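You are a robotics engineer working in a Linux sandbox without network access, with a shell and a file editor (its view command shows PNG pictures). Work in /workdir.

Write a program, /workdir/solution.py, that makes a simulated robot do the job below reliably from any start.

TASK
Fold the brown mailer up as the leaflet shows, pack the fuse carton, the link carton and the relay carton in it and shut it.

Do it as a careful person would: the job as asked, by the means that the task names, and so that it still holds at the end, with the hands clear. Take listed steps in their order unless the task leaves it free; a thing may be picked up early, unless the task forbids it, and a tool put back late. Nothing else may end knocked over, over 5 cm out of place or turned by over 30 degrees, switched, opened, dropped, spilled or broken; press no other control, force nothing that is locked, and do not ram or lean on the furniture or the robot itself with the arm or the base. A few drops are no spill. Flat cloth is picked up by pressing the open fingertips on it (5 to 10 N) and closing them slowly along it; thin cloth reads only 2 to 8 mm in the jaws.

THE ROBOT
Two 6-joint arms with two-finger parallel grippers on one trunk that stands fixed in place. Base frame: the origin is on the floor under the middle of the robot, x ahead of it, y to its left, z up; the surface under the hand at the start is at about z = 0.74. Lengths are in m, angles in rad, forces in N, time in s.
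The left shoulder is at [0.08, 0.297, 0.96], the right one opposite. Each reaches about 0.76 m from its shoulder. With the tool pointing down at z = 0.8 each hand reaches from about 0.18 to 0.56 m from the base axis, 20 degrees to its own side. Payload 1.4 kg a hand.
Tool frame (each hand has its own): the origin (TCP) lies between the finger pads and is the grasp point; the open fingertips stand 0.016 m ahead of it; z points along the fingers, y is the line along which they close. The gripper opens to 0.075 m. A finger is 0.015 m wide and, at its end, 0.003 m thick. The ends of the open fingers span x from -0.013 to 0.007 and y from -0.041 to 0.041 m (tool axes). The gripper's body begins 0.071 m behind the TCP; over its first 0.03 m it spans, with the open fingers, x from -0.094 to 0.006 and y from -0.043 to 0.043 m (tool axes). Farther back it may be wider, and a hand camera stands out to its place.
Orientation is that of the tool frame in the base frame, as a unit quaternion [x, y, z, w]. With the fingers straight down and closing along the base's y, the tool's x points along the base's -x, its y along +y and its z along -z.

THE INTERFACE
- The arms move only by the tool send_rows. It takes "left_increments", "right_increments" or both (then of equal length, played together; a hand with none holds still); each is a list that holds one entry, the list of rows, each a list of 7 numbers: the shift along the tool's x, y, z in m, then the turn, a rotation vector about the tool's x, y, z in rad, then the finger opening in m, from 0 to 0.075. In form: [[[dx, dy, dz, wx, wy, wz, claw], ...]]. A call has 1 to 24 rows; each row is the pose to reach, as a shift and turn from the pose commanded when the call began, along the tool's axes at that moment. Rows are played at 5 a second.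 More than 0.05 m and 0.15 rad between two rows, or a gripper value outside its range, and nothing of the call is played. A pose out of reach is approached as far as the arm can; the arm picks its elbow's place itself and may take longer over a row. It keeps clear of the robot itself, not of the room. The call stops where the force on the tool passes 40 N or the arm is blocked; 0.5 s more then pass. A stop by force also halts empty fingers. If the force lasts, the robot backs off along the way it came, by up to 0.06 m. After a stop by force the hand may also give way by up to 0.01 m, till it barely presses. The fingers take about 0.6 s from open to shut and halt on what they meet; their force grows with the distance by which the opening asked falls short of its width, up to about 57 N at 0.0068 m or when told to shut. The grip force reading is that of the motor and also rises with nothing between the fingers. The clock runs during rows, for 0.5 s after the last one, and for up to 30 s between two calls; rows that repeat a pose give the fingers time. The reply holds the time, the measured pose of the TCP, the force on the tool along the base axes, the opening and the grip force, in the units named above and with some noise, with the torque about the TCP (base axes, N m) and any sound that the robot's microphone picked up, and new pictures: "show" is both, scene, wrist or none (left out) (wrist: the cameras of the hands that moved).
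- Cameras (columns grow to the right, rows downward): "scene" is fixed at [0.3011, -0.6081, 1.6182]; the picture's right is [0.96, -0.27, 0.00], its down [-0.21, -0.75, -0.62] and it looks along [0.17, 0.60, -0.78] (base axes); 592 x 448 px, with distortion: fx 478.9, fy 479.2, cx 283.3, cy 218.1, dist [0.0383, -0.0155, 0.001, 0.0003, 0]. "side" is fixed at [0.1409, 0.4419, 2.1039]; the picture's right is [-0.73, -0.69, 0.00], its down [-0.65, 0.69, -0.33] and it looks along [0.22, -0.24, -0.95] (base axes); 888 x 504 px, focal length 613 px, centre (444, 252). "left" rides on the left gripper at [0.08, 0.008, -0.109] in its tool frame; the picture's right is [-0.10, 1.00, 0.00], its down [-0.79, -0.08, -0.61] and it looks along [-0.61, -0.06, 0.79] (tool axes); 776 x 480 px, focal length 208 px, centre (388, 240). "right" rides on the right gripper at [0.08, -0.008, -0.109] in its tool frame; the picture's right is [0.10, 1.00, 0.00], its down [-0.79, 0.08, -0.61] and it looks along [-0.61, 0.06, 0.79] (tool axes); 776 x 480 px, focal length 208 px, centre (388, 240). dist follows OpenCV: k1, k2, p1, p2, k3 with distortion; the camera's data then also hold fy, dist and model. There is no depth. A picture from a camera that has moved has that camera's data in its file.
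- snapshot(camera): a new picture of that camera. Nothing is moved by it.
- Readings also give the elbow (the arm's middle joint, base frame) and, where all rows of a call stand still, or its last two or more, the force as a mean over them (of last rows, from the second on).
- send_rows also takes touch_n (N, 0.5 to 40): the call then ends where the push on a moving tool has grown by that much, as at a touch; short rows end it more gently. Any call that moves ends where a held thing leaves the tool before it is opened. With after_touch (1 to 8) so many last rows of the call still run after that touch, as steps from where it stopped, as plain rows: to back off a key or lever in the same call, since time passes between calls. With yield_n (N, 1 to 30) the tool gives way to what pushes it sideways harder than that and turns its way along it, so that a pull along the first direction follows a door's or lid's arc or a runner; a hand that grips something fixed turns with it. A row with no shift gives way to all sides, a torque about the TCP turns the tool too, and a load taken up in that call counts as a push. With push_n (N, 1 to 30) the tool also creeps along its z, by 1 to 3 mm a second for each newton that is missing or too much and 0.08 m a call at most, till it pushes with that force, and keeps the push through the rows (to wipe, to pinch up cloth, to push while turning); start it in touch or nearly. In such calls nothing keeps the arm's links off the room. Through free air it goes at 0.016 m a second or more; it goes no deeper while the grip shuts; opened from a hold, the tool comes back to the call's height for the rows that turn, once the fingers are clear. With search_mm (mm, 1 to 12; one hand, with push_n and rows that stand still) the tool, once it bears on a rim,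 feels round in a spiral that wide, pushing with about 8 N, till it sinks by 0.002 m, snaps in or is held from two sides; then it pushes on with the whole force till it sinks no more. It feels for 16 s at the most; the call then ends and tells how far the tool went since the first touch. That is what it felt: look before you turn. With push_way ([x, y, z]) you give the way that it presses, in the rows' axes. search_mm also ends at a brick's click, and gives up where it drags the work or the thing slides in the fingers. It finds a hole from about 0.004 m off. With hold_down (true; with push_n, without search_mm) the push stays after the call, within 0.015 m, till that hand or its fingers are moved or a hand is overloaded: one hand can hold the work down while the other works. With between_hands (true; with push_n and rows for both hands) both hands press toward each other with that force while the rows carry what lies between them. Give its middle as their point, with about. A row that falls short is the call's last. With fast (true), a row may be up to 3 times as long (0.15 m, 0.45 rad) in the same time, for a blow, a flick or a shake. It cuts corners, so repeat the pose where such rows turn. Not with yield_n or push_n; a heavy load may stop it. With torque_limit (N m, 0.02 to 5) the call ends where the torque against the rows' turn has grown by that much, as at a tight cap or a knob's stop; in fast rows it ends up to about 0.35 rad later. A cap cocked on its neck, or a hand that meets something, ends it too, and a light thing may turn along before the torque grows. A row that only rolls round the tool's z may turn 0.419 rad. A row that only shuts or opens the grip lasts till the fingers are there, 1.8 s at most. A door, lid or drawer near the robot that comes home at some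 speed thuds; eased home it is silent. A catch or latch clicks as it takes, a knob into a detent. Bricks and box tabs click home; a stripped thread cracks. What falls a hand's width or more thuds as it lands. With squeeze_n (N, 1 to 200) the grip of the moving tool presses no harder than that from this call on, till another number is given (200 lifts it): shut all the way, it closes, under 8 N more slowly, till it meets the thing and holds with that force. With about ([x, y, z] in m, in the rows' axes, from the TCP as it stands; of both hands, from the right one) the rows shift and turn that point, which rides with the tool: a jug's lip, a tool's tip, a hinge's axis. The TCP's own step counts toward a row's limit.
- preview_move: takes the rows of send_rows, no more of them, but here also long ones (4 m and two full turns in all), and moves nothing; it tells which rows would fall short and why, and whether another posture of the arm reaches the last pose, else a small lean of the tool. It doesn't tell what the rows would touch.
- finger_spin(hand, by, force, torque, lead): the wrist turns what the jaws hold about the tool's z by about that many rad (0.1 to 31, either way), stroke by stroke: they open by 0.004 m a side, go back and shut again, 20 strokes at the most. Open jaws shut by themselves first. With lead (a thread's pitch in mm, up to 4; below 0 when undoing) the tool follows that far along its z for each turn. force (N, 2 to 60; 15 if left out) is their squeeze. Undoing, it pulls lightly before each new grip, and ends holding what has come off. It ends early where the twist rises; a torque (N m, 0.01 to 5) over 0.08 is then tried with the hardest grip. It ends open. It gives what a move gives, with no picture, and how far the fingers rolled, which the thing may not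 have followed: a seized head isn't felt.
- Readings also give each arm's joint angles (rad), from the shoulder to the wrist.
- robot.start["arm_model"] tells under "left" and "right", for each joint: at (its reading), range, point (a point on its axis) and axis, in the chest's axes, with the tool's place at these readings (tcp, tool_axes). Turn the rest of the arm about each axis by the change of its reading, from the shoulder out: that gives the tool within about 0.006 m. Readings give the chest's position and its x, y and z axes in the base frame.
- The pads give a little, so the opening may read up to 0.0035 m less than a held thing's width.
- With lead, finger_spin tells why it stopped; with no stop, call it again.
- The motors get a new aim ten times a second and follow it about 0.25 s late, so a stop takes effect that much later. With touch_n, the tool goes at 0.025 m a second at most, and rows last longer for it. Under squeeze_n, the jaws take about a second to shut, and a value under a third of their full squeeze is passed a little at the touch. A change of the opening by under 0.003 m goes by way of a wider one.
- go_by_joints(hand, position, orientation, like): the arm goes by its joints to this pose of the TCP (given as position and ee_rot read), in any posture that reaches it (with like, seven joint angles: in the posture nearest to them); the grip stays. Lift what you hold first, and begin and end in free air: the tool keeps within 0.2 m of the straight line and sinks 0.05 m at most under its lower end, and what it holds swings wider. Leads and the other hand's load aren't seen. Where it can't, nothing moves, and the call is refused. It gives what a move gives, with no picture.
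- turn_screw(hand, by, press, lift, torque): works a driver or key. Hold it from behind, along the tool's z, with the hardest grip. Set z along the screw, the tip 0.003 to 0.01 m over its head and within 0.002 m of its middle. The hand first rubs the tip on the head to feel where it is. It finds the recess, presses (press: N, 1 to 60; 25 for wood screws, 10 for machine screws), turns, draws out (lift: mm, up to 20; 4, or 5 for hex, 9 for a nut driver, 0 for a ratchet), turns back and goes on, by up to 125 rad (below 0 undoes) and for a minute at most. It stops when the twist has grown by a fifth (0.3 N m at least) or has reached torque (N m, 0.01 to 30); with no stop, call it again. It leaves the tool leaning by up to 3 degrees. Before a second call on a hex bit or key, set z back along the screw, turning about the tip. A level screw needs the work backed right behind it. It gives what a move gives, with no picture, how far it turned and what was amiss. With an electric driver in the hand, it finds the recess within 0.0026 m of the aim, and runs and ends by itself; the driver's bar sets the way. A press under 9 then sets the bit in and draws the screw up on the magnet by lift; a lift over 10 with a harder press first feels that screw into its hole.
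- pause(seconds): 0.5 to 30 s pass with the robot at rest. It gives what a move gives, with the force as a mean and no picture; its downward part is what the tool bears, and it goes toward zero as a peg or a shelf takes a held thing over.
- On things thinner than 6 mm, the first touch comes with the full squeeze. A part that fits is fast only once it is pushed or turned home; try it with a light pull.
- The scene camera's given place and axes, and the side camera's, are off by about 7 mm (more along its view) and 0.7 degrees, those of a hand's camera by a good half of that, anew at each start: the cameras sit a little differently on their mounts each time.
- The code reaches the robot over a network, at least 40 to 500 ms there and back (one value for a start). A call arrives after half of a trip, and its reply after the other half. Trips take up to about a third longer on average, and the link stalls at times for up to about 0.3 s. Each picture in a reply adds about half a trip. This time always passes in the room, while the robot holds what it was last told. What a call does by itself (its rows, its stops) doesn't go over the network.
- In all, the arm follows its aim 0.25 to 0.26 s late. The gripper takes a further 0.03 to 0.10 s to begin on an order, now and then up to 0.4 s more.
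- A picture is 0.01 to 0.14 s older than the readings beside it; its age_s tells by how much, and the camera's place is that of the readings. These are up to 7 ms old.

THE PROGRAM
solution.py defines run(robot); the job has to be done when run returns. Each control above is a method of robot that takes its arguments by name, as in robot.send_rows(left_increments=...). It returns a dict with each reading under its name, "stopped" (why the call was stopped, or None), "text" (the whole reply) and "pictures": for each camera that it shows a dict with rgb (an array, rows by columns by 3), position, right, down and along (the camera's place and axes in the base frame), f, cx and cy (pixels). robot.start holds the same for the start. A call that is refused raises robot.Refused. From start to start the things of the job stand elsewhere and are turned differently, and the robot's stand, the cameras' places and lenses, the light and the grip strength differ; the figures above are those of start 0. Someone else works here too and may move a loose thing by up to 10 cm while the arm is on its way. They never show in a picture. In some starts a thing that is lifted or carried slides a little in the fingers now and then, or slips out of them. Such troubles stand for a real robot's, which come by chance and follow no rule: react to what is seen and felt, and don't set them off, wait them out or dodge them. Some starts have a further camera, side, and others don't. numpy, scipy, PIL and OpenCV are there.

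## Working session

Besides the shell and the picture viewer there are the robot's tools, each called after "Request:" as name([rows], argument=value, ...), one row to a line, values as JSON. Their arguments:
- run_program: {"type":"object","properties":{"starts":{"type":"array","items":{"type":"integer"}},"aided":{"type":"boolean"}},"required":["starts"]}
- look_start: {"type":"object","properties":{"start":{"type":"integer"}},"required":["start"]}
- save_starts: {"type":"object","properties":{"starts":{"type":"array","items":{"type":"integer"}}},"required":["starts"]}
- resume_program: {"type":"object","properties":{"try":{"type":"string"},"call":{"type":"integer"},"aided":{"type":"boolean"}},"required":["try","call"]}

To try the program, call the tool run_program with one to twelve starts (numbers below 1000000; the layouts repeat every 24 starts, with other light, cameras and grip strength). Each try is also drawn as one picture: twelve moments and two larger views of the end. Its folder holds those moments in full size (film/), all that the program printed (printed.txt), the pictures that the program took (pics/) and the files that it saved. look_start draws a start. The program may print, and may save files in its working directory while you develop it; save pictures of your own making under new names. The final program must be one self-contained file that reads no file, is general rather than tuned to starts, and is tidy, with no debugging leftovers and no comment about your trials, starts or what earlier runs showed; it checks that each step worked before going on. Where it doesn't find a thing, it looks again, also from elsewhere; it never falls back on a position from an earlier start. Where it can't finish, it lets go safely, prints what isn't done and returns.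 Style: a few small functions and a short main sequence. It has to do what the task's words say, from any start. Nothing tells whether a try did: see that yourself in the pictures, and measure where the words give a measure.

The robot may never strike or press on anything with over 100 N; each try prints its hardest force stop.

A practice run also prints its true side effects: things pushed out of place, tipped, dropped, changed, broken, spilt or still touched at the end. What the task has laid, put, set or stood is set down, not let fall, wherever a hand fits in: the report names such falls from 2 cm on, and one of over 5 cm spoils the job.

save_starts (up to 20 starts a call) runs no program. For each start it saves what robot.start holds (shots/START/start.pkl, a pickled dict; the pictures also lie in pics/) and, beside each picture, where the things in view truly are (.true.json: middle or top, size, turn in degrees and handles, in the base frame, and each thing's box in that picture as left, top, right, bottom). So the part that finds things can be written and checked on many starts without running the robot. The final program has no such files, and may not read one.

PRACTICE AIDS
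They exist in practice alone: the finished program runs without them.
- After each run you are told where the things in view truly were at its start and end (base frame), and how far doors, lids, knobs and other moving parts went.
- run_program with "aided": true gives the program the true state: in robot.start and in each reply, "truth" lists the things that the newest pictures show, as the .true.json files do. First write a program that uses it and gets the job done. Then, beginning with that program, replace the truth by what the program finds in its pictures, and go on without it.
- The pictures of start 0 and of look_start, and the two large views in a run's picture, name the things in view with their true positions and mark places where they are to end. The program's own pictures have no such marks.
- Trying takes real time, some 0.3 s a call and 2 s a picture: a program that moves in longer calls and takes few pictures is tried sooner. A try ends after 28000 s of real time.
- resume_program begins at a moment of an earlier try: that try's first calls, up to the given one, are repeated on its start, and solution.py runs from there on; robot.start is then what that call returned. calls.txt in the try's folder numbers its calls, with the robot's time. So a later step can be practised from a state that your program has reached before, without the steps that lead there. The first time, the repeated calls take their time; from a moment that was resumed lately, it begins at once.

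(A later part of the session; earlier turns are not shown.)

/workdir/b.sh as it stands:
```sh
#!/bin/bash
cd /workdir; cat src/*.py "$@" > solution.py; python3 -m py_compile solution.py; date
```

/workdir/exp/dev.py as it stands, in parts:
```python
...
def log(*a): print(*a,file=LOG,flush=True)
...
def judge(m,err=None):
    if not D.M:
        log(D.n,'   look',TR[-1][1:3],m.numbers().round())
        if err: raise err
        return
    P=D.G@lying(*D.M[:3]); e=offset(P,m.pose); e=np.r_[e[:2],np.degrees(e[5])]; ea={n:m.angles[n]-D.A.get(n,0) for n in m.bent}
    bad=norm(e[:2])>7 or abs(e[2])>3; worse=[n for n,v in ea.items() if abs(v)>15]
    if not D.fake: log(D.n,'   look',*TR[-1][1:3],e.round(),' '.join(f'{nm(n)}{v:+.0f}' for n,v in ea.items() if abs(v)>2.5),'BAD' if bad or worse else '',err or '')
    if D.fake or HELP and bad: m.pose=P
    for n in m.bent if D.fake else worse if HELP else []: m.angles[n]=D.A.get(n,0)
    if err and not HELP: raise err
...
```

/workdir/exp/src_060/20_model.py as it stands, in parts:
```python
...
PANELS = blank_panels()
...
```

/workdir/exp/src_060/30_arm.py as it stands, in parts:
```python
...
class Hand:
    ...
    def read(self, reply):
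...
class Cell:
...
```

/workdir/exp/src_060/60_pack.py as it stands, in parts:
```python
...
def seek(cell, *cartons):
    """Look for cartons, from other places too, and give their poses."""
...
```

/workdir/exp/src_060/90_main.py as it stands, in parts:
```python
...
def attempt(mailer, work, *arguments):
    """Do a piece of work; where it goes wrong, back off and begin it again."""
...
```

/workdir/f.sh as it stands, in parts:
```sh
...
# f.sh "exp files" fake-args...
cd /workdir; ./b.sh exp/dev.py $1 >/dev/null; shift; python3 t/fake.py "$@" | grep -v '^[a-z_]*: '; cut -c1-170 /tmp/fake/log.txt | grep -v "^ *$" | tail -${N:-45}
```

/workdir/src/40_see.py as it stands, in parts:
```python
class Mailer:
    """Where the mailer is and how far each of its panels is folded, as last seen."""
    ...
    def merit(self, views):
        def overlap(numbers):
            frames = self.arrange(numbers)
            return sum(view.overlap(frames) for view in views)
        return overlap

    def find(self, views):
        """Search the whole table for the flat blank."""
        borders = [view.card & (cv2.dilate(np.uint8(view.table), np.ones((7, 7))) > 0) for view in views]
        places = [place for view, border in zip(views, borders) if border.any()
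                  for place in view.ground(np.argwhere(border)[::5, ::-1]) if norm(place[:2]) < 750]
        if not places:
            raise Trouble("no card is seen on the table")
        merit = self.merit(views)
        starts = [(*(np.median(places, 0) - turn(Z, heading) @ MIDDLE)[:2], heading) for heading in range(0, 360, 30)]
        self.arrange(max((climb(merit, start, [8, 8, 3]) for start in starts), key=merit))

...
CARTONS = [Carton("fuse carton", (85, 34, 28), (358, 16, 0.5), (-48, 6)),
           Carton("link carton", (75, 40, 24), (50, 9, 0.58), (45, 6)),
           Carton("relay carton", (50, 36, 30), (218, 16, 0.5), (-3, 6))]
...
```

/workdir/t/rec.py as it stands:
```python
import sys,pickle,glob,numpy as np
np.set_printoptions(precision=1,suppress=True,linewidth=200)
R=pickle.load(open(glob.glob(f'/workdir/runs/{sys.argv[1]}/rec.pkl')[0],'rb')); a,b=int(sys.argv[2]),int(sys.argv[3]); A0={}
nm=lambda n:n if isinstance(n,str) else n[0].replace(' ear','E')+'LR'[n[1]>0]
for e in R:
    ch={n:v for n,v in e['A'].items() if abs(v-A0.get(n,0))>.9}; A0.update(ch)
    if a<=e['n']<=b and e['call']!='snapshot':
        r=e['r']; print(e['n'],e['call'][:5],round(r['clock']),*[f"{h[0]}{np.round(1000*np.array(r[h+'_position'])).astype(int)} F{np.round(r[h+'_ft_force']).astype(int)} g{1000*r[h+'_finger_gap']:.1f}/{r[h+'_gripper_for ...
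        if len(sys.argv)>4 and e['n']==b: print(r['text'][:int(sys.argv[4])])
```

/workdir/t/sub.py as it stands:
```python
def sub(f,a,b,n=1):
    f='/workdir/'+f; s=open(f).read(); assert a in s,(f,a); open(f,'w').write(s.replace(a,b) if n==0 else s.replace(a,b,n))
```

```bash
cd /workdir && for r in 050_start22 050_start18 051_start22 052_start22 053_start22; do echo == $r; cut -c1-200 runs/$r/log.txt | tail -n 130; done
```

```text
== 050_start22
0 == survey
57 calibrated (3936, np.float64(0.34)) [462.3  52.  -88.7] (454, 46, -89, 0) [-1.4 -0.2  1. ] [-5.5 -1.6 -1.9]
57 == park
62    locate fuse  3 (479, 416, 754, -91, 0) [-1. -1.  0.]
62    locate link  3 (613, -283, 752, -21, 0) [ 2. -1. -2.]
62    locate relay 3 (624, 507, 755, 13, 0) [-2. -1.  0.]
65    locate fuse  1 (479, 416, 754, -91, 0) [-0.  3.  1.]
70 88s picked fuse carton l e[-1 -1 -2] F[-1 0 -2] g33.7 (454, 46, -89, 0) 
72 93s down l e[0 -2 1] F[-1 1 7] g33.7  
73 == park
78    locate link  3 (613, -283, 752, -21, 0) [ 2. -1. -2.]
78    locate fuse  3 (519, 380, 754, 180, 0) [-0. -1. -0.]
78    locate relay 3 (624, 507, 755, 13, 0) [-2. -1.  0.]
81    locate link  1 (613, -283, 752, -21, 0) [ 4. -1.  1.]
86 111s picked link carton r e[-1 -2 -3] F[-1 4 -3] g39.7  
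88 115s down r e[0 -1 -1] F[-1 -3 3] g39.7  
89 == park
94    locate relay 3 (624, 507, 755, 13, 0) [-2. -1.  0.]
94    locate fuse  3 (519, 380, 754, 180, 0) [ 3. -0.  0.]
94    locate link  3 (518, -390, 752, -1, 0) [ 3. -1.  1.]
97    locate relay 1 (624, 507, 755, 13, 0) [3. 1. 0.]
102 132s picked relay carton l e[0 -1 -3] F[0 1 -2] g34.8  
104 136s down l e[2 -3 -1] F[1 -4 2] g34.8  
105 == line_up
109    look 693 0.49 [-0.  1. -0.]   
114 157s drag 12 aimed [342.  10.] -89 l e[0 0 -2] F[1 1 -2] g0.0 (366, 17, -89, 0) 
118    look 465 0.48 [1. 0. 0.]   
123 171s drag 6 aimed [378. -13.] -44 l e[-2 1 -2] F[0 0 -1] g0.0 (365, -17, -58, 0) 
127    look 529 0.69 [1. 1. 1.]   
132 185s drag 7 aimed [386. -27.] -23 l e[-1 0 -1] F[-1 -2 -1] g0.0 (371, -38, -31, 0) 
136    look 472 0.47 [1. 0. 0.]   
141 201s drag 12 aimed [400. -29.] 3 l e[0 -1 -1] F[-1 0 -2] g0.0 (374, -40, -7, 0) 
145    look 351 0.85 [2. 0. 0.]   
146 == raise_front
150    look 264 0.23 [ 1. -0. -0.]   
156 219s span 52 inside 6 g -18.1 r e[-3 3 -8] F[2 5 10] g44.6 (374, -40, -8, 0) front=11
161    look 264 0.15 [1. 0. 0.]   
165    look 269 0.18 [ 2. -0.  0.]   
171 237s span 41 inside 6 g -4.5 r e[-3 -1 -2] F[0 -1 17] g57.4 (373, -43, -8, 0) front=55
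177    look 269 0.19 [1. 0. 0.]   
181 250s scoop r e[0 1 3] F[0 -1 1] g2.7 (373, -39, -8, 0) front=37
186 316s over r e[2 1 3] F[0 2 4] g2.7 (375, -45, -8, 0) frontER=-6 front=139 frontEL=-6 outerL=-2
189 324s left r e[0 2 0] F[3 3 -1] g25.6 (392, 28, -3, 0) frontER=-1 front=83 frontEL=-1
194    look 416 0.55 [1. 0. 1.]   
194 == raise_back
198    look 341 0.37 [ 0. -1.  1.] front+3  
204 342s span 52 inside 10 g -24.3 l e[-2 -4 -11] F[3 0 5] g32.8 (391, 27, -3, 0) tuck=16
209    look 337 0.41 [ 1. -1. -0.] front+3  
213    look 337 0.44 [ 1. -1. -0.] front+4 tuck-3  
219 361s span 38 inside 9 g -5.2 l e[-4 2 -3] F[-2 2 15] g50.5 (391, 27, -2, 0) tuck=58
225    look 339 0.26 [ 0. -0.  0.]   
229 374s scoop l e[0 -1 1] F[1 0 0] g2.1 (392, 22, -3, 0) tuck=36
234 388s 98 l e[-3 2 -1] F[4 1 7] g2.1 (394, 23, -4, 0) back=92 lid=8 tuck=-21
241 459s over l e[0 3 1] F[0 -1 3] g2.1 (396, 27, -3, 0) back=137 backEL=-4 tuck=-31
243 466s left l e[-1 0 -1] F[0 0 1] g25.9 (389, 3, -3, 0) backER=-1 back=76 backEL=-1 lid=0 tuck=-6
248    look 423 0.34 [-1.  1.  0.] tuck+5  
248 == face_robot
252    look 285 0.39 [1. 1. 0.] tuck+6  
255 477s hold front l e[-1 0 -1] F[2 -2 10] g2.4 (389, 4, -3, 0) front=90
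262    look 634 0.44 [-1.  0. -0.]   
262 == fold_flap
266    look 393 0.34 [-1.  0. -0.] front-5  
271 520s over r e[0 1 -1] F[1 -1 2] g0.1 (408, -5, -89, 0) front=92 outerL=0 backER=146 back=70
276    look 391 0.5 [ 1.  1. -0.] front+4  
276 == fold_flap
281    look 579 0.54 [-2. -1. -0.]   
286 564s over r e[0 1 -2] F[0 2 -1] g0.1  frontER=156 backER=87
291    look 411 0.39 [-0.  1.  1.] front+5 frontER-6  
291 == fold_flap
292 573s left l e[-1 -2 -2] F[0 0 -1] g25.5 (409, -5, -90, 0) frontER=94 front=83
297    look 296 0.43 [-1.  0.  0.] backER+46 frontER-6 BAD 
300 585s hold front r e[2 1 -1] F[1 -3 8] g2.4 (410, -3, -90, 0) front=89
304    look 310 0.46 [0. 1. 0.] front-6 frontER-6  
309 618s over l e[-1 0 0] F[-1 0 1] g0.0  backEL=145
314    look 341 0.44 [-0.  0.  0.] backER+3 frontER-6  
314 == fold_flap
319    look 515 0.59 [-0. -3. -0.] backER+4 frontER-6  
324 662s over l e[-3 1 -2] F[1 0 -1] g0.0  frontEL=152 backEL=86
329    look 379 0.43 [1. 0. 0.] front-4 backER+6 frontER-5  
329 == roll_side
333    look 525 0.3 [-1.  1.  0.] front+5 backER+6 frontER-5  
335 676s lifted r e[0 0 -2] F[-1 0 -2] g2.4 (408, 0, -90, 13) front=77 outerR=2 frontEL=91
338 681s down r e[2 0 -2] F[1 1 15] g2.4 (410, -2, -89, 0) front=90 outerR=1 outerL=7 rimL=4 innerL=3
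339 683s under 30.0 l e[-1 1 -4] F[-3 2 -3] g0.0  outerL=16 rimL=10 innerL=10
340 686s under 60.0 l e[-2 -1 -2] F[-2 0 -1] g0.0 (411, -2, -89, 0) outerL=52 rimL=7 innerL=6
341 689s under 90.0 l e[0 0 -2] F[-2 -3 2] g0.0  outerL=84 rimL=6
343 691s astride 120 l e[0 2 5] F[-1 -1 4] g39.3  outerL=90 rimL=15 innerL=13 backEL=92
345 693s astride 150 l e[0 4 8] F[-8 0 7] g69.9  frontEL=98 rimL=36 backEL=95
347 695s astride 180 l e[0 5 4] F[-1 2 0] g59.3 (411, -3, -90, 0) rimL=57 innerL=27 backEL=100
349 698s astride 210 l e[0 5 3] F[-2 0 4] g45.3  frontEL=91 rimL=36 innerL=84 backEL=93
351 700s astride 240 l e[3 5 9] F[-10 -5 20] g32.6  outerL=90 rimL=25 innerL=108 backEL=89
353 703s astride 270 l e[9 5 11] F[-6 -8 26] g27.8  back=72 rimL=29 innerL=112
356 704s squeezed l e[9 5 11] F[-5 -8 26] g27.8  
358 708s left r e[1 1 -1] F[-1 0 -2] g26.6  front=83 back=74 rimL=27
363    look 401 0.63 [1. 2. 1.] backER+5 frontER-5 frontEL-3  
  # 366 {'stopped in row 6 (left hand)': 'the held thing left the tool; the commanded pose is now the measured one'} stopped in row 6 (left hand): the held thing left the tool; the commanded pose is n
TROUBLE a move was stopped: stopped in row 6 (left hand): the held thing left the tool; the commanded pose is now the measured one
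END 366 723s real 1568s (415, -2, -89, 0) {'fuse carton': (519, 380, 754, 180, 0), 'link carton': (518, -390, 752, -1, 0), 'relay carton': (457, 454, 755, 0, 0)} frontER=93 front=83 outerR=1 rimR=0 fr
== 050_start18
0 == survey
57 calibrated (3838, np.float64(0.3)) [423.5 -45.1 -93.2] (409, -43, -93, 0) [-5.3  0.4 -2.4] [-3.1  0.3 -1.4]
57 == park
62    locate fuse  3 (433, 261, 754, -68, 0) [ 1.  6. -4.]
62    locate link  3 (328, -363, 752, -79, 0) [ 1.  2. -1.]
62    locate relay 3 (325, 262, 755, -172, 0) [ 1. -2. -1.]
65    locate fuse  1 (433, 261, 754, -68, 0) [ 1. -2.  0.]
70 100s picked fuse carton l e[0 -1 -2] F[-1 -1 -3] g33.8 (409, -43, -93, 0) 
  # 71 {'stopped in row 10 (left hand)': 'the held thing left the tool; the commanded pose is now the measured one'} stopped in row 10 (left hand): the held thing left the tool; the commanded pose is 
!! 71 park: a move was stopped: stopped in row 10 (left hand): the held thing left the tool; the commanded pose is now the measured one
78    locate fuse  3 (463, 309, 754, -39, 0) [2. 0. 1.]
78    locate link  3 (328, -363, 752, -79, 0) [ 1.  1. -2.]
78    locate relay 3 (325, 262, 755, -172, 0) [ 1. -1. -2.]
81    locate fuse  1 (463, 309, 754, -39, 0) [ 2. -1.  0.]
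86 123s picked fuse carton l e[1 0 -1] F[0 1 -2] g34.0  
88 127s down l e[0 1 0] F[-1 4 3] g34.0  
89 == park
94    locate link  3 (328, -363, 752, -79, 0) [ 1.  1. -1.]
94    locate fuse  3 (512, 388, 754, 0, 0) [ 3.  0. -1.]
94    locate relay 3 (325, 262, 755, -172, 0) [ 1. -1. -1.]
97    locate link  1 (328, -363, 752, -79, 0) [ 2. -1. -0.]
102 147s picked link carton r e[0 -1 -1] F[-1 0 -3] g39.6  
104 153s down r e[0 -2 1] F[-1 -4 4] g39.6  
105 == park
110    locate relay 3 (325, 262, 755, -172, 0) [ 1. -1. -2.]
110    locate fuse  3 (512, 388, 754, 0, 0) [ 2.  0. -0.]
110    locate link  3 (513, -384, 752, 0, 0) [2. 0. 0.]
113    locate relay 1 (325, 262, 755, -172, 0) [1. 1. 0.]
118 171s picked relay carton l e[0 1 0] F[1 1 -3] g34.9  
120 176s down l e[-1 0 0] F[2 -5 1] g34.9  
121 == line_up
125    look 695 0.37 [-0. -0. -0.]   
130 196s drag 12 aimed [346.  -9.] -93 l e[0 0 -1] F[0 -1 -1] g0.0 (355, -18, -94, 0) 
134    look 658 0.41 [-1. -1.  0.]   
139 216s drag 8 aimed [383.  23.] -154 l e[0 2 -1] F[0 -1 -2] g0.0 (356, 25, -140, 0) 
143    look 578 0.61 [-1. -0. -1.]   
148 234s drag 12 aimed [401.  30.] 176 l e[-1 -1 -1] F[-2 3 -1] g0.0 (367, 36, -172, 0) 
152    look 578 0.79 [-2. -0. -0.]   
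153 == raise_front
157    look 407 0.18 [-1. -0.  0.]   
  # 161 {'stopped in row 2 (left hand)': 'the force on the tool passed its limit at 40 N (the readings are from after the stop); the commanded pose is now the measured one'} stopped in row 2 (left han
TROUBLE a move was stopped: stopped in row 2 (left hand): the force on the tool passed its limit at 40 N (the readings are from after the stop); the commanded pose is now the measured one
END 161 251s real 439s (368, 35, -172, 0) {'fuse carton': (512, 388, 754, 0, 0), 'link carton': (513, -384, 752, 0, 0), 'relay carton': (451, 465, 755, -180, 0)} frontER=0 front=0 outerR=0 rimR=-0 inn
== 051_start22
333    look 529 0.34 [-1.  1.  0.] front+5 backER+6 frontER-5  
335 676s lifted r e[0 -1 -2] F[-1 0 -2] g2.6 (408, 1, -90, 13) frontER=93 front=77 outerR=2 frontEL=91 backER=87 back=70 backEL=86 tuck=-5
338 681s down r e[1 0 -2] F[0 -1 17] g2.6 (411, -2, -89, 0) front=90 outerR=1 outerL=7 rimL=4 innerL=3
339 687s under l e[-2 -2 -1] F[-1 3 -1] g0.0  outerL=84 rimL=6 innerL=5
341 691s astride 195 l e[0 4 3] F[-2 -2 2] g63.0 (411, -2, -90, 0) outerL=90 rimL=48 innerL=54 backEL=97
342 694s left r e[-1 1 1] F[-1 1 -2] g26.7 (411, -3, -90, 0) front=83 outerL=90 rimL=46 innerL=59 backEL=94
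347    look 390 0.61 [-0.  1. -0.] backER+5 frontER-5 backEL-6  
TROUBLE the right hand cannot reach [553. -61. 954.] [ 0.1  0.7 -0.7]
END 347 702s real 96s (411, -3, -89, 0) {'fuse carton': (519, 380, 754, 180, 0), 'link carton': (518, -390, 752, -1, 0), 'relay carton': (457, 454, 755, 0, 0)} frontER=93 front=83 outerR=0 rimR=0 fron
== 052_start22
333    look 527 0.3 [-1.  1.  0.] front+5 backER+6 frontER-5  
335 676s lifted r e[0 0 -2] F[-2 4 -2] g2.2 (408, 0, -90, 13) frontER=93 front=77 outerR=2 frontEL=91 backER=87 back=70 backEL=86 tuck=-5
338 681s down r e[1 -1 -2] F[4 1 17] g2.2 (410, -2, -89, 0) front=90 outerR=1 outerL=7 rimL=4 innerL=3
339 687s under l e[-2 -1 -1] F[-1 1 -2] g0.0  outerL=83 rimL=6 innerL=6
341 691s astride 195 l e[-1 4 2] F[-1 2 0] g59.5  outerL=90 rimL=45 innerL=62 backEL=96
342 694s left r e[-1 1 1] F[-1 3 -1] g26.6 (410, -4, -89, 0) front=83 outerL=88 rimL=46 innerL=60 backEL=92
347    look 376 0.41 [-1.  1. -0.] backER+5 frontER-5 backEL-4  
350 710s upright r e[2 1 -1] F[1 0 5] g2.1 (410, -5, -89, 0) back=87 rimL=48 innerL=59 backEL=89 lid=2 tuck=5
351 711s astride 220 l e[1 3 3] F[0 -1 1] g47.2  outerL=90 rimL=62 innerL=67
352 713s astride 245 l e[3 3 2] F[-1 -3 2] g29.4  frontEL=89 outerL=88 rimL=67 innerL=85
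  # 353 {'stopped in row 5 (left hand)': 'the held thing left the tool; the commanded pose is now the measured one'} stopped in row 5 (left hand): the held thing left the tool; the commanded pose is n
354 717s astride 270 l e[2 4 2] F[1 2 0] g9.4  outerL=90 innerL=112
357 718s squeezed l e[2 4 1] F[0 -1 1] g8.4 (410, -4, -89, 0) 
360 720s pushed l e[1 3 0] F[2 2 13] g8.4  rimL=68
361 723s left l e[-1 -1 -2] F[0 1 -1] g30.3 (409, -4, -89, 0) frontEL=88 outerL=52 rimL=38 innerL=65 backEL=86
362 725s left r e[1 -1 -3] F[-1 1 0] g39.8 (408, -4, -90, 0) back=80 tuck=2
367    look 869 0.52 [0. 1. 0.] front-15 frontER-6 frontEL-20 outerL+16 rimL+48 innerL+25 BAD 
TROUBLE the side wall has come undone
END 367 730s real 168s (408, -4, -90, 0) {'fuse carton': (519, 380, 754, 180, 0), 'link carton': (518, -390, 752, -1, 0), 'relay carton': (457, 454, 755, 0, 0)} frontER=93 front=83 outerR=0 rimR=0 fro
== 053_start22
333    look 518 0.34 [-1.  1.  0.] front+5 backER+6 frontER-5  
335 676s lifted r e[0 0 -2] F[0 1 -3] g2.2 (408, 1, -90, 13) frontER=93 front=77 outerR=2 frontEL=91 backER=87 back=70 backEL=86 tuck=-5
338 681s down r e[1 -1 -2] F[3 1 17] g2.2 (411, -2, -89, 0) front=90 outerR=1 outerL=7 rimL=4 innerL=3
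339 687s under l e[-2 -1 -1] F[-1 3 -3] g0.0  outerL=84 rimL=6 innerL=6
341 691s astride 195 l e[0 4 3] F[-3 -1 2] g51.5 (411, -2, -90, 0) frontEL=92 outerL=90 rimL=47 innerL=57 backEL=97
342 694s left r e[-1 2 1] F[-2 2 -2] g26.5 (411, -2, -89, 0) front=83 frontEL=91
347    look 379 0.45 [-1.  0. -0.] backER+5 frontER-5 backEL-9 frontEL-3  
350 710s upright r e[2 1 -1] F[-1 4 7] g2.2 (411, -4, -89, 0) back=87 rimL=49 innerL=55 backEL=90 lid=2 tuck=5
351 711s astride 220 l e[1 4 3] F[-2 -3 3] g44.3  rimL=67 innerL=60
352 712s astride 240 l e[2 4 4] F[-1 -2 3] g30.9  rimL=80 innerL=70
353 713s astride 252 l e[2 4 3] F[1 1 2] g22.1  frontEL=89 outerL=89 rimL=84 innerL=79
354 715s astride 260 l e[3 4 4] F[0 1 8] g18.1  rimL=82 innerL=85
  # 355 {'stopped in row 1 (left hand)': 'the held thing left the tool; the commanded pose is now the measured one'} stopped in row 1 (left hand): the held thing left the tool; the commanded pose is n
356 718s astride 266 l e[1 1 0] F[0 0 1] g12.6  outerL=90 rimL=69 innerL=110
  # 357 {'stopped in row 1 (left hand)': 'the held thing left the tool; the commanded pose is now the measured one'} stopped in row 1 (left hand): the held thing left the tool; the commanded pose is n
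358 720s astride 270 l e[1 1 1] F[4 3 2] g8.7 (411, -3, -89, 0) rimL=70
359 721s squeezed l e[1 1 1] F[2 2 2] g8.2  rimL=68 innerL=112
360 723s up l e[2 1 -1] F[1 -1 -1] g15.8 (410, -2, -89, 0) innerL=104
361 725s light l e[0 1 -1] F[1 -1 1] g9.5  rimL=69 innerL=111
362 727s slid l e[1 3 5] F[-2 -2 11] g9.1  rimL=77 innerL=103
363 728s squeezed l e[1 3 2] F[1 1 4] g8.5  
364 730s up l e[0 1 0] F[0 0 -1] g16.6  rimL=76
365 732s light l e[0 1 0] F[2 2 0] g8.8  innerL=105
366 734s slid l e[-2 -1 11] F[-1 -9 35] g8.8  
367 735s squeezed l e[-1 0 9] F[-2 -9 29] g8.8  
368 739s left l e[1 -1 -3] F[0 1 -1] g29.8 (411, -2, -89, 0) innerL=104
369 741s left r e[2 -1 -3] F[-1 0 -1] g40.1  tuck=2
374    look 665 0.41 [ 1. -0. -0.] backER+5 frontER-5 rimL+13 innerL-14  
378    look 409 0.32 [ 1. -1.  0.] backER+7 frontER-5 backEL-7 rimL+13 innerL-14  
381 756s hold front l e[-1 1 0] F[-2 -2 11] g2.4 (411, -3, -89, 0) front=89 back=83 rimL=75 lid=1
385    look 455 0.36 [1. 2. 0.] backER+7 frontER-5 backEL-9 rimL+14 innerL-14  
387 762s lifted l e[-3 -2 -4] F[3 4 -2] g2.4 (409, -2, -89, 8) front=83 innerL=104
390 767s down l e[-3 -2 -1] F[-4 0 22] g2.4 (411, -1, -88, 0) front=91 outerR=6 rimR=3 innerR=3
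391 772s under r e[1 -1 -2] F[3 2 -1] g0.0  outerR=83 rimR=6 innerR=6 backER=88
393 777s astride 195 r e[-2 3 2] F[1 0 1] g51.5  outerR=90 rimR=84 innerR=18 backER=90
394 779s astride 220 r e[-2 4 4] F[-1 2 3] g45.4  rimR=90 innerR=34
395 780s astride 240 r e[-2 4 4] F[2 -2 3] g29.9  rimR=93 innerR=57
396 781s astride 252 r e[-3 4 4] F[3 -4 10] g21.8  frontER=92 innerR=68
397 782s astride 260 r e[-5 3 5] F[3 -3 12] g21.0  frontER=90 outerR=89 innerR=70
398 784s astride 266 r e[-8 3 6] F[6 -5 12] g20.5  rimR=92
399 784s astride 270 r e[-9 3 7] F[6 -5 17] g20.3  innerR=72
400 786s squeezed r e[-9 3 7] F[4 -4 17] g19.9  rimR=90 innerR=74
  # 401 {'stopped in row 4 (right hand)': 'the held thing left the tool; the commanded pose is now the measured one'} stopped in row 4 (right hand): the held thing left the tool; the commanded pose is
402 789s up l e[-2 -3 -2] F[-2 -1 23] g2.4  rimR=72 innerR=102 rimL=74 innerL=105
403 791s light r e[-2 2 1] F[0 -2 0] g8.6  outerR=90 rimR=69 innerR=111
  # 404 {'heard': 'click, click'} 
404 792s slid r e[-1 5 5] F[0 -2 8] g9.4  rimR=82 innerR=98
405 794s squeezed r e[-2 6 2] F[0 -3 -2] g8.5 (411, -2, -88, 0) 
406 796s left r e[1 1 0] F[0 1 -2] g30.7  
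411    look 584 0.48 [-1. -0.  0.] backER+4 frontER-4 backEL-8 outerL-3 rimL+13 innerL-4 outerR+3 rimR+9 innerR-8  
412 804s left l e[-1 -1 -5] F[1 0 -2] g25.4  
418    locate fuse  3 (519, 380, 754, 180, 0) [ 0. -2.  0.]
421    locate fuse  1 (519, 380, 754, 180, 0) [ 2. -2. -1.]
426 819s picked fuse carton l e[-2 -1 0] F[-1 4 -3] g33.8  
430    look 282 0.24 [1. 1. 0.] backER+3 frontER-6 backEL-8 outerL+5 rimL+13 innerL-4 outerR+3 rimR+9 innerR-8  
433 830s down l e[-4 -3 -1] F[-1 -2 9] g33.8  
436 832s packed l e[-2 0 -3] F[0 1 -1] g40.3  
   shows 0.1047945205479452
444    locate link  3 (518, -390, 752, -1, 0) [5. 1. 2.]
447    locate link  1 (518, -390, 752, -1, 0) [3. 1. 1.]
452 850s picked link carton r e[0 -1 -2] F[0 -1 -2] g39.6  
456    look 294 0.32 [ 0.  1. -0.] backER+3 frontER-7 backEL-8 rimL+12 innerL-4 rimR+9 innerR-8  
459 860s down r e[1 -3 0] F[1 -2 5] g39.6  
462 863s packed r e[0 -2 0] F[0 0 -1] g46.9  
   shows 0.17475931352030138
470    locate relay 3 (457, 454, 755, 0, 0) None
475    locate relay 6 (457, 454, 755, 0, 0) [-0. -2.  1.]
478    locate relay 1 (457, 454, 755, 0, 0) [ 1. -2. -0.]
483 884s picked relay carton l e[-3 -3 0] F[0 1 -2] g35.0  
487    look 297 0.3 [1. 1. 0.] frontER-9 backEL-8 rimL+12 innerL-4 outerR+3 rimR+9 innerR-8  
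490 895s down l e[-4 -3 -1] F[-1 -3 8] g35.0  
493 898s packed l e[0 0 -4] F[0 0 -1] g42.0  
   shows 0.1202706088699574
496 == wings
500    look 484 0.29 [ 1. -1. -0.] frontER-9 backEL-11 frontEL-6 rimL+13 innerL-3 outerR+3 rimR+8 innerR-8  
503 912s hold front l e[-3 0 -3] F[-3 -4 9] g2.7 (410, -2, -88, 0) 
507    look 542 0.61 [-1.  1.  0.] front-4 frontER-9 backEL-9 frontEL-7 rimL+11 innerL-3 outerR+3 rimR+8 innerR-8  
512 947s over r e[3 3 1] F[1 -1 1] g0.0 (411, 0, -87, 0) lid=-3 wingR=143
517    look 509 0.42 [-0. -1.  0.] frontER-7 backEL-10 frontEL-5 rimL+10 outerR+11 rimR+8 innerR-8 wingR+4  
518 956s left l e[-1 0 -3] F[1 1 -1] g26.5  lid=-1 wingR=84
523    look 389 0.6 [-1. -1.  0.] backER-3 frontER-7 backEL-9 frontEL-5 outerL+4 rimL+6 rimR+9 innerR-8 wingR+4  
526 968s hold front r e[2 1 -1] F[0 2 12] g2.7  
530    look 520 0.44 [ 2. -2. -1.] front-3 tuck+4 backER-3 frontER-7 backEL-12 frontEL-7 outerL+4 rimL+9 outerR+3 rimR+6 innerR-8 wingR+8  
535 1002s over l e[-8 5 -3] F[-3 -1 0] g0.0 (416, -5, -91, 0) front=90 wingL=138 lid=-3
540    look 373 0.55 [ 2. -5. -3.] backER-4 frontER-7 backEL-12 frontEL-9 outerL+4 rimL+9 outerR+5 rimR+4 innerR-7 wingR+23 wingL+7 BAD 
540 == tuck
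544    look 628 0.41 [ 2. -1.  0.] front-4 backER-4 frontER-7 backEL-10 frontEL-10 outerL+3 rimL+9 innerR-7  
547 1017s upright l e[-1 1 -4] F[0 3 7] g2.0 (416, -5, -90, 0) back=86 wingL=81 lid=3 tuck=4
549 1021s tuck bent l e[0 -1 2] F[-2 -2 4] g2.0  back=83 lid=-30 tuck=111
551 1026s left l e[1 0 -1] F[2 2 0] g26.0 (414, -3, -89, 0) back=85 lid=4 tuck=57
554    look 626 0.42 [ 1. -0.  1.] tuck+4 backER-3 frontER-8 backEL-8 frontEL-8 rimL+9 outerR+6 rimR-3 innerR-7 lid-8  
555 1031s left r e[1 0 -1] F[-1 3 -2] g25.6  lid=-3
END 556 1034s real 766s (414, -3, -89, 0) {'fuse carton': (415, 51, 757, 178, 0), 'link carton': (415, -50, 755, 1, 0), 'relay carton': (417, 2, 758, 1, 0)} frontER=90 front=90 outerR=90 rimR=81 front
```

```bash
cd /workdir && for r in 054_start22 055_start22 060_start22; do echo == $r; cut -c1-220 runs/$r/log.txt | tail -n 50; done; cat t/fake.py; cat t/rch.py; cat t/sub.py
```

```text
== 054_start22
564    look 445 0.42 [ 2. -0. -0.] front-4 backER-3 frontER-9 backEL-9 frontEL-10 rimL+7 innerL+3 outerR+3 rimR-3 innerR-7 wingR+6 lid-3  
566 1052s on tuck r e[-1 1 0] F[-3 6 1] g0.3 (414, -3, -89, 0) frontER=90 front=90 outerR=90 rimR=81 frontEL=90 innerR=98 outerL=90 backER=90 back=85 rimL=76 innerL=104 backEL=90 wingL=81 lid=-3 wingR=83 tuck=57
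567 1054s in 0.2 r e[0 4 2] F[-1 4 1] g0.3 (414, -4, -89, 0) back=89 lid=4 tuck=69
568 1056s in 0.4 r e[-4 4 5] F[-2 2 2] g0.3  back=91 lid=14 tuck=87
569 1059s in 0.6 r e[-4 9 11] F[0 0 4] g0.3  rimL=78 innerL=101 lid=21 tuck=106
570 1061s in 0.8 r e[1 2 2] F[1 -1 0] g0.3  lid=1 tuck=59
571 1063s in 1.0 r e[0 4 3] F[-1 2 1] g0.3  
573 1063s in r e[0 4 3] F[-1 2 1] g0.3  
574 1066s off r e[0 0 -1] F[1 1 -2] g0.3  
577 1073s pressed r e[4 -4 -6] F[1 -2 2] g0.3  lid=12 tuck=106
585    look 591 0.47 [-2.  1.  0.] tuck+30 back-17 backER-14 frontER-9 backEL-8 frontEL-10 innerL+6 rimR-7 innerR-6 wingR+6 lid+97 BAD 
586 1105s shut l e[1 -1 1] F[1 1 0] g60.1  lid=3 tuck=60
TROUBLE the lid has come up again
END 586 1105s real 143s (414, -4, -89, 0) {'fuse carton': (416, 51, 757, 178, 0), 'link carton': (415, -51, 755, 1, 0), 'relay carton': (418, 2, 758, 1, 0)} frontER=90 front=90 outerR=90 rimR=81 frontEL=90 innerR=98 oute
== 055_start22
  # 560 {'heard': 'click, click'} 
560 1044s p10 l e[-1 -2 -3] F[1 1 10] g0.1 (414, -3, -89, 0) frontER=90 front=90 outerR=90 rimR=81 frontEL=90 innerR=98 outerL=90 backER=90 back=85 rimL=81 innerL=98 backEL=90 wingL=81 lid=-3 wingR=83 tuck=57
561 1046s p18 l e[-1 -2 -4] F[0 0 17] g0.1  rimL=84 innerL=96
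562 1047s p26 l e[-3 -3 -7] F[1 -2 23] g0.1  rimL=94 innerL=86
564 1047s x l e[-3 -3 -7] F[1 -2 23] g0.1  
566 1052s up l e[0 -5 2] F[1 -4 -2] g60.4  rimL=93
570    look 566 0.34 [ 1. -2.  0.] backER-5 frontER-8 backEL-10 frontEL-8 outerL+9 rimL-10 innerL+21 outerR+3 rimR-6 innerR-6 wingR-4 wingL+17 BAD 
573 1062s hold front l e[-1 0 -2] F[0 2 10] g2.7 (413, -3, -89, 0) 
577    look 396 0.29 [-1. -1.  0.] front-3 tuck-4 backER-5 frontER-8 backEL-7 frontEL-6 outerL+9 rimL-10 outerR+4 rimR-6 innerR-6  
  # 580 {'stopped in row 2 (right hand)': 'the held thing left the tool; the commanded pose is now the measured one'} stopped in row 2 (right hand): the held thing left the tool; the commanded pose is now the measured on
  # 581 {'stopped in row 1 (right hand)': 'the held thing left the tool; the commanded pose is now the measured one'} stopped in row 1 (right hand): the held thing left the tool; the commanded pose is now the measured on
584 1087s over l e[-1 0 -2] F[-2 -1 8] g2.7  wingR=168 tuck=21
589    look 494 0.33 [-0. -0.  1.] front-3 tuck+17 backER-6 frontER-8 backEL-8 frontEL-6 outerL+4 rimL-12 rimR-6 innerR-6 wingR+7 BAD 
591 1099s left l e[0 -2 -1] F[0 1 -2] g26.7  lid=-6 wingR=100
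596    look 469 0.49 [-0. -0.  0.] backER-7 frontER-9 backEL-8 frontEL-6 rimL-14 rimR-8 innerR-6 wingR+7  
599 1110s hold front r e[0 1 0] F[-2 3 9] g2.6  tuck=38
603    look 281 0.24 [ 2. -2.  0.] front-3 backER-7 frontER-9 backEL-8 frontEL-8 rimL-14 rimR-9 innerR-6 wingR+10 lid-3  
608 1133s over l e[-1 2 1] F[-3 -1 2] g13.7  wingL=170 lid=-4 tuck=22
613    look 348 0.31 [ 2. -1.  1.] front-4 backER-8 frontER-9 backEL-8 frontEL-8 rimL-14 outerR+7 rimR-8 innerR-5 wingR+9 wingL-6  
617    look 403 0.37 [ 2. -0.  1.] front-3 backER-8 frontER-9 backEL-9 frontEL-9 rimL-14 outerR+3 rimR-9 innerR-5 wingR+7 wingL-7  
620 1149s upright l e[2 15 6] F[-2 -1 8] g2.2  wingL=101 lid=-6 tuck=20
622 1153s tuck bent l e[2 -4 -1] F[-5 -3 6] g2.2  lid=-38 tuck=115
624 1158s left l e[1 1 0] F[2 2 0] g26.0 (413, -3, -88, 0) lid=0 tuck=60
627    look 545 0.3 [ 1. -1. -0.] tuck-28 backER-7 frontER-9 backEL-10 frontEL-6 rimL-14 outerR+5 rimR-13 innerR-5 wingR+7 wingL-8 lid-10 BAD 
628 1163s left r e[1 0 -2] F[1 -1 -1] g25.5  lid=-9
636    look 576 0.28 [ 1. -0. -0.] front-3 backER-7 frontER-12 backEL-10 frontEL-9 rimL-14 rimR-18 innerR-4 wingR+6 wingL-8 BAD 
638 1178s on tuck l e[0 1 -1] F[1 3 1] g0.0  
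639 1180s in 0.2 l e[1 2 2] F[1 4 1] g0.0  lid=5 tuck=71
640 1182s in 0.4 l e[3 3 3] F[1 3 2] g0.0  lid=14 tuck=91
641 1184s in 0.6 l e[2 5 7] F[-2 -3 2] g0.0  back=87 lid=24 tuck=102
642 1187s in 0.8 l e[-1 1 1] F[-1 1 3] g0.0  lid=1 tuck=60
643 1189s in 1.0 l e[0 3 3] F[1 0 2] g0.0  
645 1189s in l e[0 3 3] F[1 0 2] g0.0  
646 1192s off l e[0 -1 0] F[1 2 -3] g0.0  
649 1198s pressed l e[-8 -10 -9] F[-4 -3 0] g0.0  
657    look 624 0.4 [-0.  1. -0.] tuck+20 backER-10 frontER-8 backEL-10 frontEL-9 rimL-18 rimR-3 innerR-4 wingR+6 wingL-8 lid+87 BAD 
658 1231s shut l e[0 0 0] F[0 2 0] g59.9  
TROUBLE the lid has come up again
END 658 1231s real 529s (413, -3, -88, 0) {'fuse carton': (414, 52, 757, 179, 0), 'link carton': (415, -50, 755, 2, 0), 'relay carton': (417, 3, 758, 2, 0)} frontER=90 front=90 outerR=90 rimR=81 frontEL=90 innerR=98 oute
== 060_start22
628 1162s left r e[1 0 -2] F[0 1 -1] g25.5 (413, -3, -88, 0) frontER=90 front=90 outerR=90 rimR=81 frontEL=90 innerR=98 outerL=90 backER=90 back=85 rimL=92 innerL=87 backEL=90 wingL=101 lid=-9 wingR=100 tuck=60
632 1171s holds r e[2 -1 -3] F[2 -2 15] g0.0  
636    look 369 0.35 [ 1. -0. -0.] front-3 tuck+41 backER-7 frontER-9 backEL-10 frontEL-8 outerL-4 rimL-14 outerR+5 rimR-13 innerR-4 wingR+7 wingL-8 BAD 
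638 1183s lead (47, 12, -5) l e[2 7 2] F[3 6 0] g0.0  back=91 lid=41
639 1185s lead (48, 14, -5) l e[2 5 3] F[1 4 1] g51.6 (411, -2, -87, 0) tuck=64
640 1187s lead (50, 26, 19) l e[3 -2 0] F[0 1 2] g49.9  lid=48 tuck=92
641 1189s lead (53, 36, 28) l e[2 -7 -3] F[2 -1 3] g45.1  lid=54 tuck=110
642 1191s lead (71, 37, 44) l e[2 -3 0] F[0 -2 2] g43.0  lid=69 tuck=115
643 1193s lead (82, 36, 20) l e[2 0 1] F[-2 -3 4] g38.7  lid=79 tuck=106
644 1195s lead (87, 34, 0) l e[3 1 2] F[-2 -5 2] g38.1  lid=83 tuck=96
645 1196s lead (90, 34, -3) l e[2 0 -3] F[3 3 3] g37.5  front=90 lid=90 tuck=89
647 1196s pressed l e[2 0 -3] F[3 3 3] g37.5  
655    look 908 0.55 [ 1.  1. -0.] tuck-4 backER-8 frontER-10 backEL-6 frontEL-8 outerL-3 rimL-18 rimR-18 innerR-3 wingR+7 wingL-8 lid-5 BAD 
656 1229s shut l e[2 1 -2] F[0 2 0] g59.9  
END 656 1229s real 122s (411, -2, -87, 0) {'fuse carton': (410, 53, 757, -179, 0), 'link carton': (414, -48, 755, 3, 0), 'relay carton': (414, 4, 758, 3, 0)} frontER=90 front=90 outerR=90 rimR=81 frontEL=90 innerR=98 out
# local mujoco stand-in for the robot and the blank (dev only)
import sys,pickle,os,mujoco,traceback; sys.path.insert(0,'/workdir/t')
from u import *
FD='/tmp/fake'+os.environ.get('FD',''); os.makedirs(FD,exist_ok=True); os.chdir(FD)
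exec(compile(open('/workdir/solution.py').read(),'/workdir/solution.py','exec')); exec(open('/workdir/t/geo.py').read())
SAG=SAG*0; EL=np.radians(float(os.environ.get('EL',19)))
f3=lambda v:' '.join('%.6g'%x for x in np.ravel(v))
LONG={'front':'front wall','back':'back wall','lid':'lid','tuck':'tuck flap','outer':'outer wall','rim':'wall top','inner':'inner wall','wing':'lid wing','front ear':'front ear','back ear':'back ear'}
sn=lambda n:n if isinstance(n,str) else n[0].replace(' ','_')+'LR'[n[1]>0]
class FakeRobot:
    Refused=RuntimeError; fake=True
    def __init__(s,n,B=None):
        s.start=pickle.load(open(f'/workdir/shots/{n}/start.pkl','rb')); T=truth(n); t=T['brown mailer']
        s.B=B if B is not None else pose([t['centre'][0]*1000,t['centre'][1]*1000,740],turn(Z,t['yaw']))
        s.H={h:Hand(h,s.start) for h in('left','right')}; A=[];W=[];ACT=[];EQ=[]; s.V={}
        def geom(name,v,at): A.append(f'<mesh name="{name}" vertex="{f3(v/1000)}"/>'); s.V[name]=v; return f'<geom name="{name}" type="mesh" mesh="{name}" {at}/>'
        for k,(hn,h) in enumerate(s.H.items()):
            ch=h.chain; P=arm_parts(h,ch.home,0); c=hn[0].upper(); at=f'contype="{2<<k}" conaffinity="{1+(4>>k)}" friction="0.45" mass="0"'
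            own={2:['fore'],3:['m5','l4'],5:['body','motor','cam','rod']}
            for j in range(6):
                kp=STIFFNESS[j]; W.append(f'<body gravcomp="1"><inertial pos="{f3(ch.points[j]/1000)}" mass="0.4" diaginertia="1e-3 1e-3 1e-3"/><joint name="{c}{j}" pos="{f3(ch.points[j]/1000)}" axis="{f3(ch.axes[j])}" damping="{kp*.05}" frictionloss="{.3 if j<3 else .04}"/>'+''.join(geom(c+p,P[p],at) for p in own.get(j,[])))
                ACT.append(f'<position joint="{c}{j}" kp="{kp}"/>')
            for g in(1,-1):
                pad=carry(ch.tool,box((-7,6),(-g*.15,g*1),(15.5,-14)))
                W.append(f'<body gravcomp="1"><inertial pos="{f3(ch.tool[:3,3]/1000)}" mass="0.1" diaginertia="1e-4 1e-4 1e-4"/><joint name="{c}g{g}" type="slide" axis="{f3(g*ch.tool[:3,1])}" damping="400" armature="1"/>'+geom(c+"f%+d"%g,P["f%+d"%g],at.replace("0.45",os.environ.get("MU","0.9")))+geom(c+'F%+d'%g,P['F%+d'%g],at)+geom(c+'p%+d'%g,pad,at.replace('0.45',os.environ.get('MU','1')))+'</body>')
            ACT.append(f'<position joint="{c}g1" kp="33000" forcerange="-114 114"/>'); EQ.append(f'<joint joint1="{c}g1" joint2="{c}g-1" solref="0.004 1" solimp="0.99 0.999 0.001"/>'); W.append('</body>'*6)
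        def panel(n):
            par,pt,ax,o=PANELS[n]; o=np.where(np.abs(o)==62,o*66/62,o); v=carry(s.B,np.r_[np.c_[o,0*o[:,0]],np.c_[o,0*o[:,0]+3]]); ln=np.ptp(o@ax[:2])
            j='<freejoint name="box"/>' if par is None else f'<joint name="{sn(n)}" pos="{f3(carry(s.B,pt)/1000)}" axis="{f3(s.B[:3,:3]@ax)}" stiffness="{ln*.007}" damping="{ln*5e-5}" armature="3e-5" range="-60 178"/>'
            return f'<body name="{sn(n)}">{j}'+geom(sn(n),v,'density="260" friction="0.4" contype="1" conaffinity="7"')+''.join(panel(k) for k in PANELS if PANELS[k][0]==n)+'</body>'
        W.append(panel('floor')); s.K={}
        for k,sp in zip(CARTONS,[(530,385),(530,-385),(470,462)]):
            t=T[k.name]; s.K[k.name]=F=lying(t['centre'][0]*1000,t['centre'][1]*1000,t['yaw']) if B is None else lying(*sp,0)
            W.append(f'<body name="{k.name}"><freejoint/>'+geom(k.name.split()[0],carry(F,CORNERS*k.size),'density="600" friction="0.4" contype="1" conaffinity="7"')+'</body>')
        W.append(geom('table',box((270,950),(-650,650),(700,740)),'friction="0.65" contype="1" conaffinity="7"')+geom('beam',box((-80,150),(-400,400),(830,895)),'contype="1" conaffinity="7"'))
        s.m=m=mujoco.MjModel.from_xml_string(f'<mujoco><option timestep="0.001" integrator="implicitfast" cone="elliptic" impratio="10"><flag multiccd="enable"/></option><default><geom solref="0.003 1" solimp="0.98 0.999 0.0005"/></default><asset>{"".join(A)}</asset><worldbody>{"".join(W)}</worldbody><equality>{"".join(EQ)}</equality><actuator>{"".join(ACT)}</actuator></mujoco>')
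        import copy; s.m2=copy.copy(m); s.m2.geom_margin[m.geom_contype>1]=.012; s.m2.opt.enableflags=0; s.d2=mujoco.MjData(s.m2); s.near={}; s.gn=[m.geom(i).name for i in range(m.ngeom)]
        s.d=d=mujoco.MjData(m); s.names=[n for n in PANELS if n!='floor']; s.adr=np.array([m.joint(sn(n)).qposadr[0] for n in s.names])
        s.jid=[m.joint(sn(n)).id for n in s.names]; s.k0=m.jnt_stiffness[s.jid].copy()
        d.qpos[[6,7,14,15]]=.0375; d.ctrl[[6,13]]=.0375; s.frames=[]; s.con={}; s.sim(.1); s.start={**s.start,**s.reply(),'pictures':s.start['pictures']}
    def sim(s,t,to=None):
        m,d=s.m,s.d; c0=d.ctrl.copy(); n=int(t/.005); f=np.zeros(6)
        for i in range(n):
            if to is not None: d.ctrl[:]=c0+(to-c0)*(i+1)/n
            mujoco.mj_step(m,d,5); q=d.qpos[s.adr]; m.qpos_spring[s.adr]=np.clip(m.qpos_spring[s.adr],np.minimum(.72*(q-EL),.58*q),np.maximum(q*1.8,q*.72)+EL)
            m.jnt_stiffness[s.jid]=np.minimum(m.jnt_stiffness[s.jid],s.k0*np.interp(np.degrees(q),[11,16],[1,.16*float(os.environ.get('KS',1))]))
            for sd in s.lat:
                for nme in('outer','rim','inner'): j=s.names.index((nme,sd)); m.qpos_spring[s.adr[j]]=np.pi/2; m.jnt_stiffness[s.jid[j]]=3
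            if i%10==9:
                for sd in(1,-1):
                    if sd not in s.lat and q[s.names.index(('inner',sd))]>1 and norm(carry(panel_frames(dict(zip(s.names,np.degrees(q))))['inner',sd],(sd*233.5,0,1.5))-(sd*96.6,0,4.2))<2: s.lat+=(sd,); s.snd='click'
                now={}
                for k in np.nonzero(m.geom_contype[d.contact.geom].max(1)>1)[0]:
                    mujoco.mj_contactForce(m,d,k,f); key='/'.join(sorted(m.geom(g).name for g in d.contact.geom[k])); now[key]=now.get(key,0)+f[0]
                for k,v in now.items(): s.con[k]=max(s.con.get(k,0),v)
        s.d2.qpos[:]=d.qpos; mujoco.mj_kinematics(s.m2,s.d2); mujoco.mj_collision(s.m2,s.d2)
        for (a,b),x in zip(s.d2.contact.geom,s.d2.contact.dist):
            if m.geom_contype[a]<m.geom_contype[b]: a,b=b,a
            if m.geom_contype[a]>1 and s.gn[a][1]!='p': key=s.gn[a].rstrip('+-1')+'/'+s.gn[b]; s.near[key]=min(s.near.get(key,99),x*1000)
    def report(s):
        F={}
        for k,v in s.allcon.items():
            k='/'.join(x[0]+'f' if x[1:2]=='p' and x[0] in 'LR' else x.rstrip('+-1') for x in k.split('/')); F[k]=max(F.get(k,0),v)
        t=' '.join(f'{k}:{F[k]:.0f}N' if k in F else f'{k}:{v:.0f}' for k,v in sorted(s.near.items(),key=lambda x:x[1]) if v<9); s.near={}; s.allcon={}; return t
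    allcon={}
    def reply(s):
        for k,v in s.con.items(): s.allcon[k]=max(s.allcon.get(k,0),v)
        d=s.d; r=dict(clock=round(d.time,1),pictures={},stopped=None,text='',con=' '.join(f'{k}:{v:.0f}' for k,v in s.con.items() if v>.1)); s.con={}
        del r['con']
        for k,(hn,h) in enumerate(s.H.items()):
            q=h.chain.home+d.qpos[8*k:8*k+6]; T,Jc=h.chain.forward(q); J=np.zeros(7); J[h.chain.used]=q
            w=-np.linalg.solve(Jc.T,d.actuator_force[7*k:7*k+6])
            r.update({hn+'_joint angles':J,hn+'_position':T[:3,3]/1000,hn+'_ee_rot':Rotation.from_matrix(T[:3,:3]).as_quat(),hn+'_finger_gap':2*d.qpos[8*k+6],hn+'_ft_force':w[:3]*1000,hn+'_gripper_force':round(-d.actuator_force[7*k+6]/2,1)})
        b=d.body('floor'); s.now=F=pose(b.xpos*1000,b.xmat.reshape(3,3))@s.B
        r['truth']=[dict(name='brown mailer',centre=(carry(F,(0,0,1.5))/1000).round(3).tolist(),yaw=round(np.degrees(np.arctan2(F[1,0],F[0,0]))),tilt=round(np.degrees(np.arccos(min(1,F[2,2])))))]
        r['truth']+=[dict(name='brown mailer '+(LONG[n] if isinstance(n,str) else ('left ','right ')[n[1]>0]+LONG[n[0]]),now=round(float(np.degrees(d.qpos[a])),1)) for n,a in zip(s.names,s.adr)]
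        for n,F in s.K.items():
            b=d.body(n); F=pose(b.xpos*1000,b.xmat.reshape(3,3))@F; r['truth'].append(dict(name=n,centre=(F[:3,3]/1000).tolist(),yaw=heading_of(F),tilt=round(np.degrees(np.arccos(min(1,F[2,2]))))))
        r['text']=s.snd; s.snd=''
        return r
    snd=''; lat=()
    def send_rows(s,**k):
        c0=s.d.ctrl.copy(); rows={i:k[hn+'_increments'][0] for i,hn in enumerate(s.H) if hn+'_increments' in k}
        for n in range(len(next(iter(rows.values())))):
            to=s.d.ctrl.copy()
            for i,rr in rows.items():
                ch=list(s.H.values())[i].chain; T=ch.forward(ch.home+c0[7*i:7*i+6])[0]@nudge(np.array(rr[n][:6])*[1000,1000,1000,1,1,1])
                w=offset(ch.forward(ch.home+to[7*i:7*i+6])[0],T); assert norm(w[:3])<50 and norm(w[3:])<.15,w
                to[7*i:7*i+6]=ch.inverse(T,ch.home+to[7*i:7*i+6])-ch.home; to[7*i+6]=rr[n][6]/2 if rr[n][6]>0 else -.002
                if 'squeeze_n' in k: s.m.actuator_forcerange[7*i+6]=np.array([-2,2])*min(57,k['squeeze_n'])
            s.sim(.2,to)
        s.sim(.4); s.frames.append({n:carry(pose(1000*s.d.xpos[b],s.d.xmat[b].reshape(3,3)),v) for n,v in s.V.items() for b in[s.m.geom(n).bodyid[0]]}); return s.reply()
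    def pause(s,**k): s.sim(.3); return s.reply()
    def snapshot(s,**k): return s.reply()
    def set(s,angles):
        for n,a in angles.items(): i=s.adr[s.names.index(n)]; s.d.qpos[i]=s.m.qpos_spring[i]=np.radians(a)
if __name__=='__main__':
    a=[float(x) for x in sys.argv[2:]]
    R=FakeRobot(int(sys.argv[1]),pose([a[0],a[1],740],turn(Z,a[2])) if a else None)
    try: run(R); print('dry run ok')
    except Exception: _print(''.join(traceback.format_exc().splitlines(True)[3:]).replace('  File "/workdir/solution.py", ','').replace('~','').replace('^',''))
    pickle.dump((R.B,R.frames),open('frames.pkl','wb'))
exec(open('/workdir/t/lib.py').read())
def cells():
    out=[Cell(Rb(22))]
    for f in ['050_start22','050_start18']:
        try: S=pickle.load(open(f'/workdir/runs/{f}/states.pkl','rb'))
        except Exception as e: print(f,e); continue
        c=Cell(type('R',(),{'start':S['start']})); s=S[max(k for k in S if k!='start')]
        for h in c.hands.values(): vars(h).update(s['h'][h.name])
        out.append(c)
    return out
CS=cells()
def span_x(step,y=0,yaw=-90):
    r=[]
    for c in CS:
        for sd in(-1,1):
            m=Mailer(c); w=Worker(m,sd); ok=[]
            for x in range(360,500,10):
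                m.pose=lying(x,y,yaw)
                if w.hand.reaches(w.placed(step)): ok.append(x)
            r.append((min(ok),max(ok)) if ok else (999,0))
    return max(a for a,b in r),min(b for a,b in r)
def sub(f,a,b,n=1):
    f='/workdir/'+f; s=open(f).read(); assert a in s,(f,a); open(f,'w').write(s.replace(a,b) if n==0 else s.replace(a,b,n))
```

```bash
cd /workdir && python3 - <<'E'
exec(open('t/sub.py').read())
sub('exp/dev.py',"for n in m.bent}","for n in m.free}")
sub('exp/dev.py',"for n in m.bent if D.fake else worse if HELP else []:","for n in [n for n in PANELS if n in m.free or m.angles[n]] if D.fake else worse if HELP else []:")
sub('src/40_see.py',"        merit = self.merit(views)\n        starts","        self.free, merit = [], self.merit(views)\n        starts")
E
cat > exp/e.py <<'E'
def go():
    log('wall',time.time()%10000, os.cpu_count(), os.uname().nodename)
    m=Mailer(Cell(D)); attempt(m,survey,m)
    log('wall',time.time()%10000)
    seek(m.cell,*CARTONS)
E
./b.sh exp/dev.py exp/e.py; hostname; python3 t/rec.py runs/050_start18 157 162 900
```

```text
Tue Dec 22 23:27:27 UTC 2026bash: hostname: command not found
Traceback (most recent call last):
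  File "/workdir/t/rec.py", line 3, in <module>
    R=pickle.load(open(glob.glob(f'/workdir/runs/{sys.argv[1]}/rec.pkl')[0],'rb')); a,b=int(sys.argv[2]),int(sys.argv[3]); A0={}
                       ~~~~~~~~~~~~~~~~~~~~~~~~~~~~~~~~~~~~~~~~~~~~~~~~~^^^
IndexError: list index out of range
```

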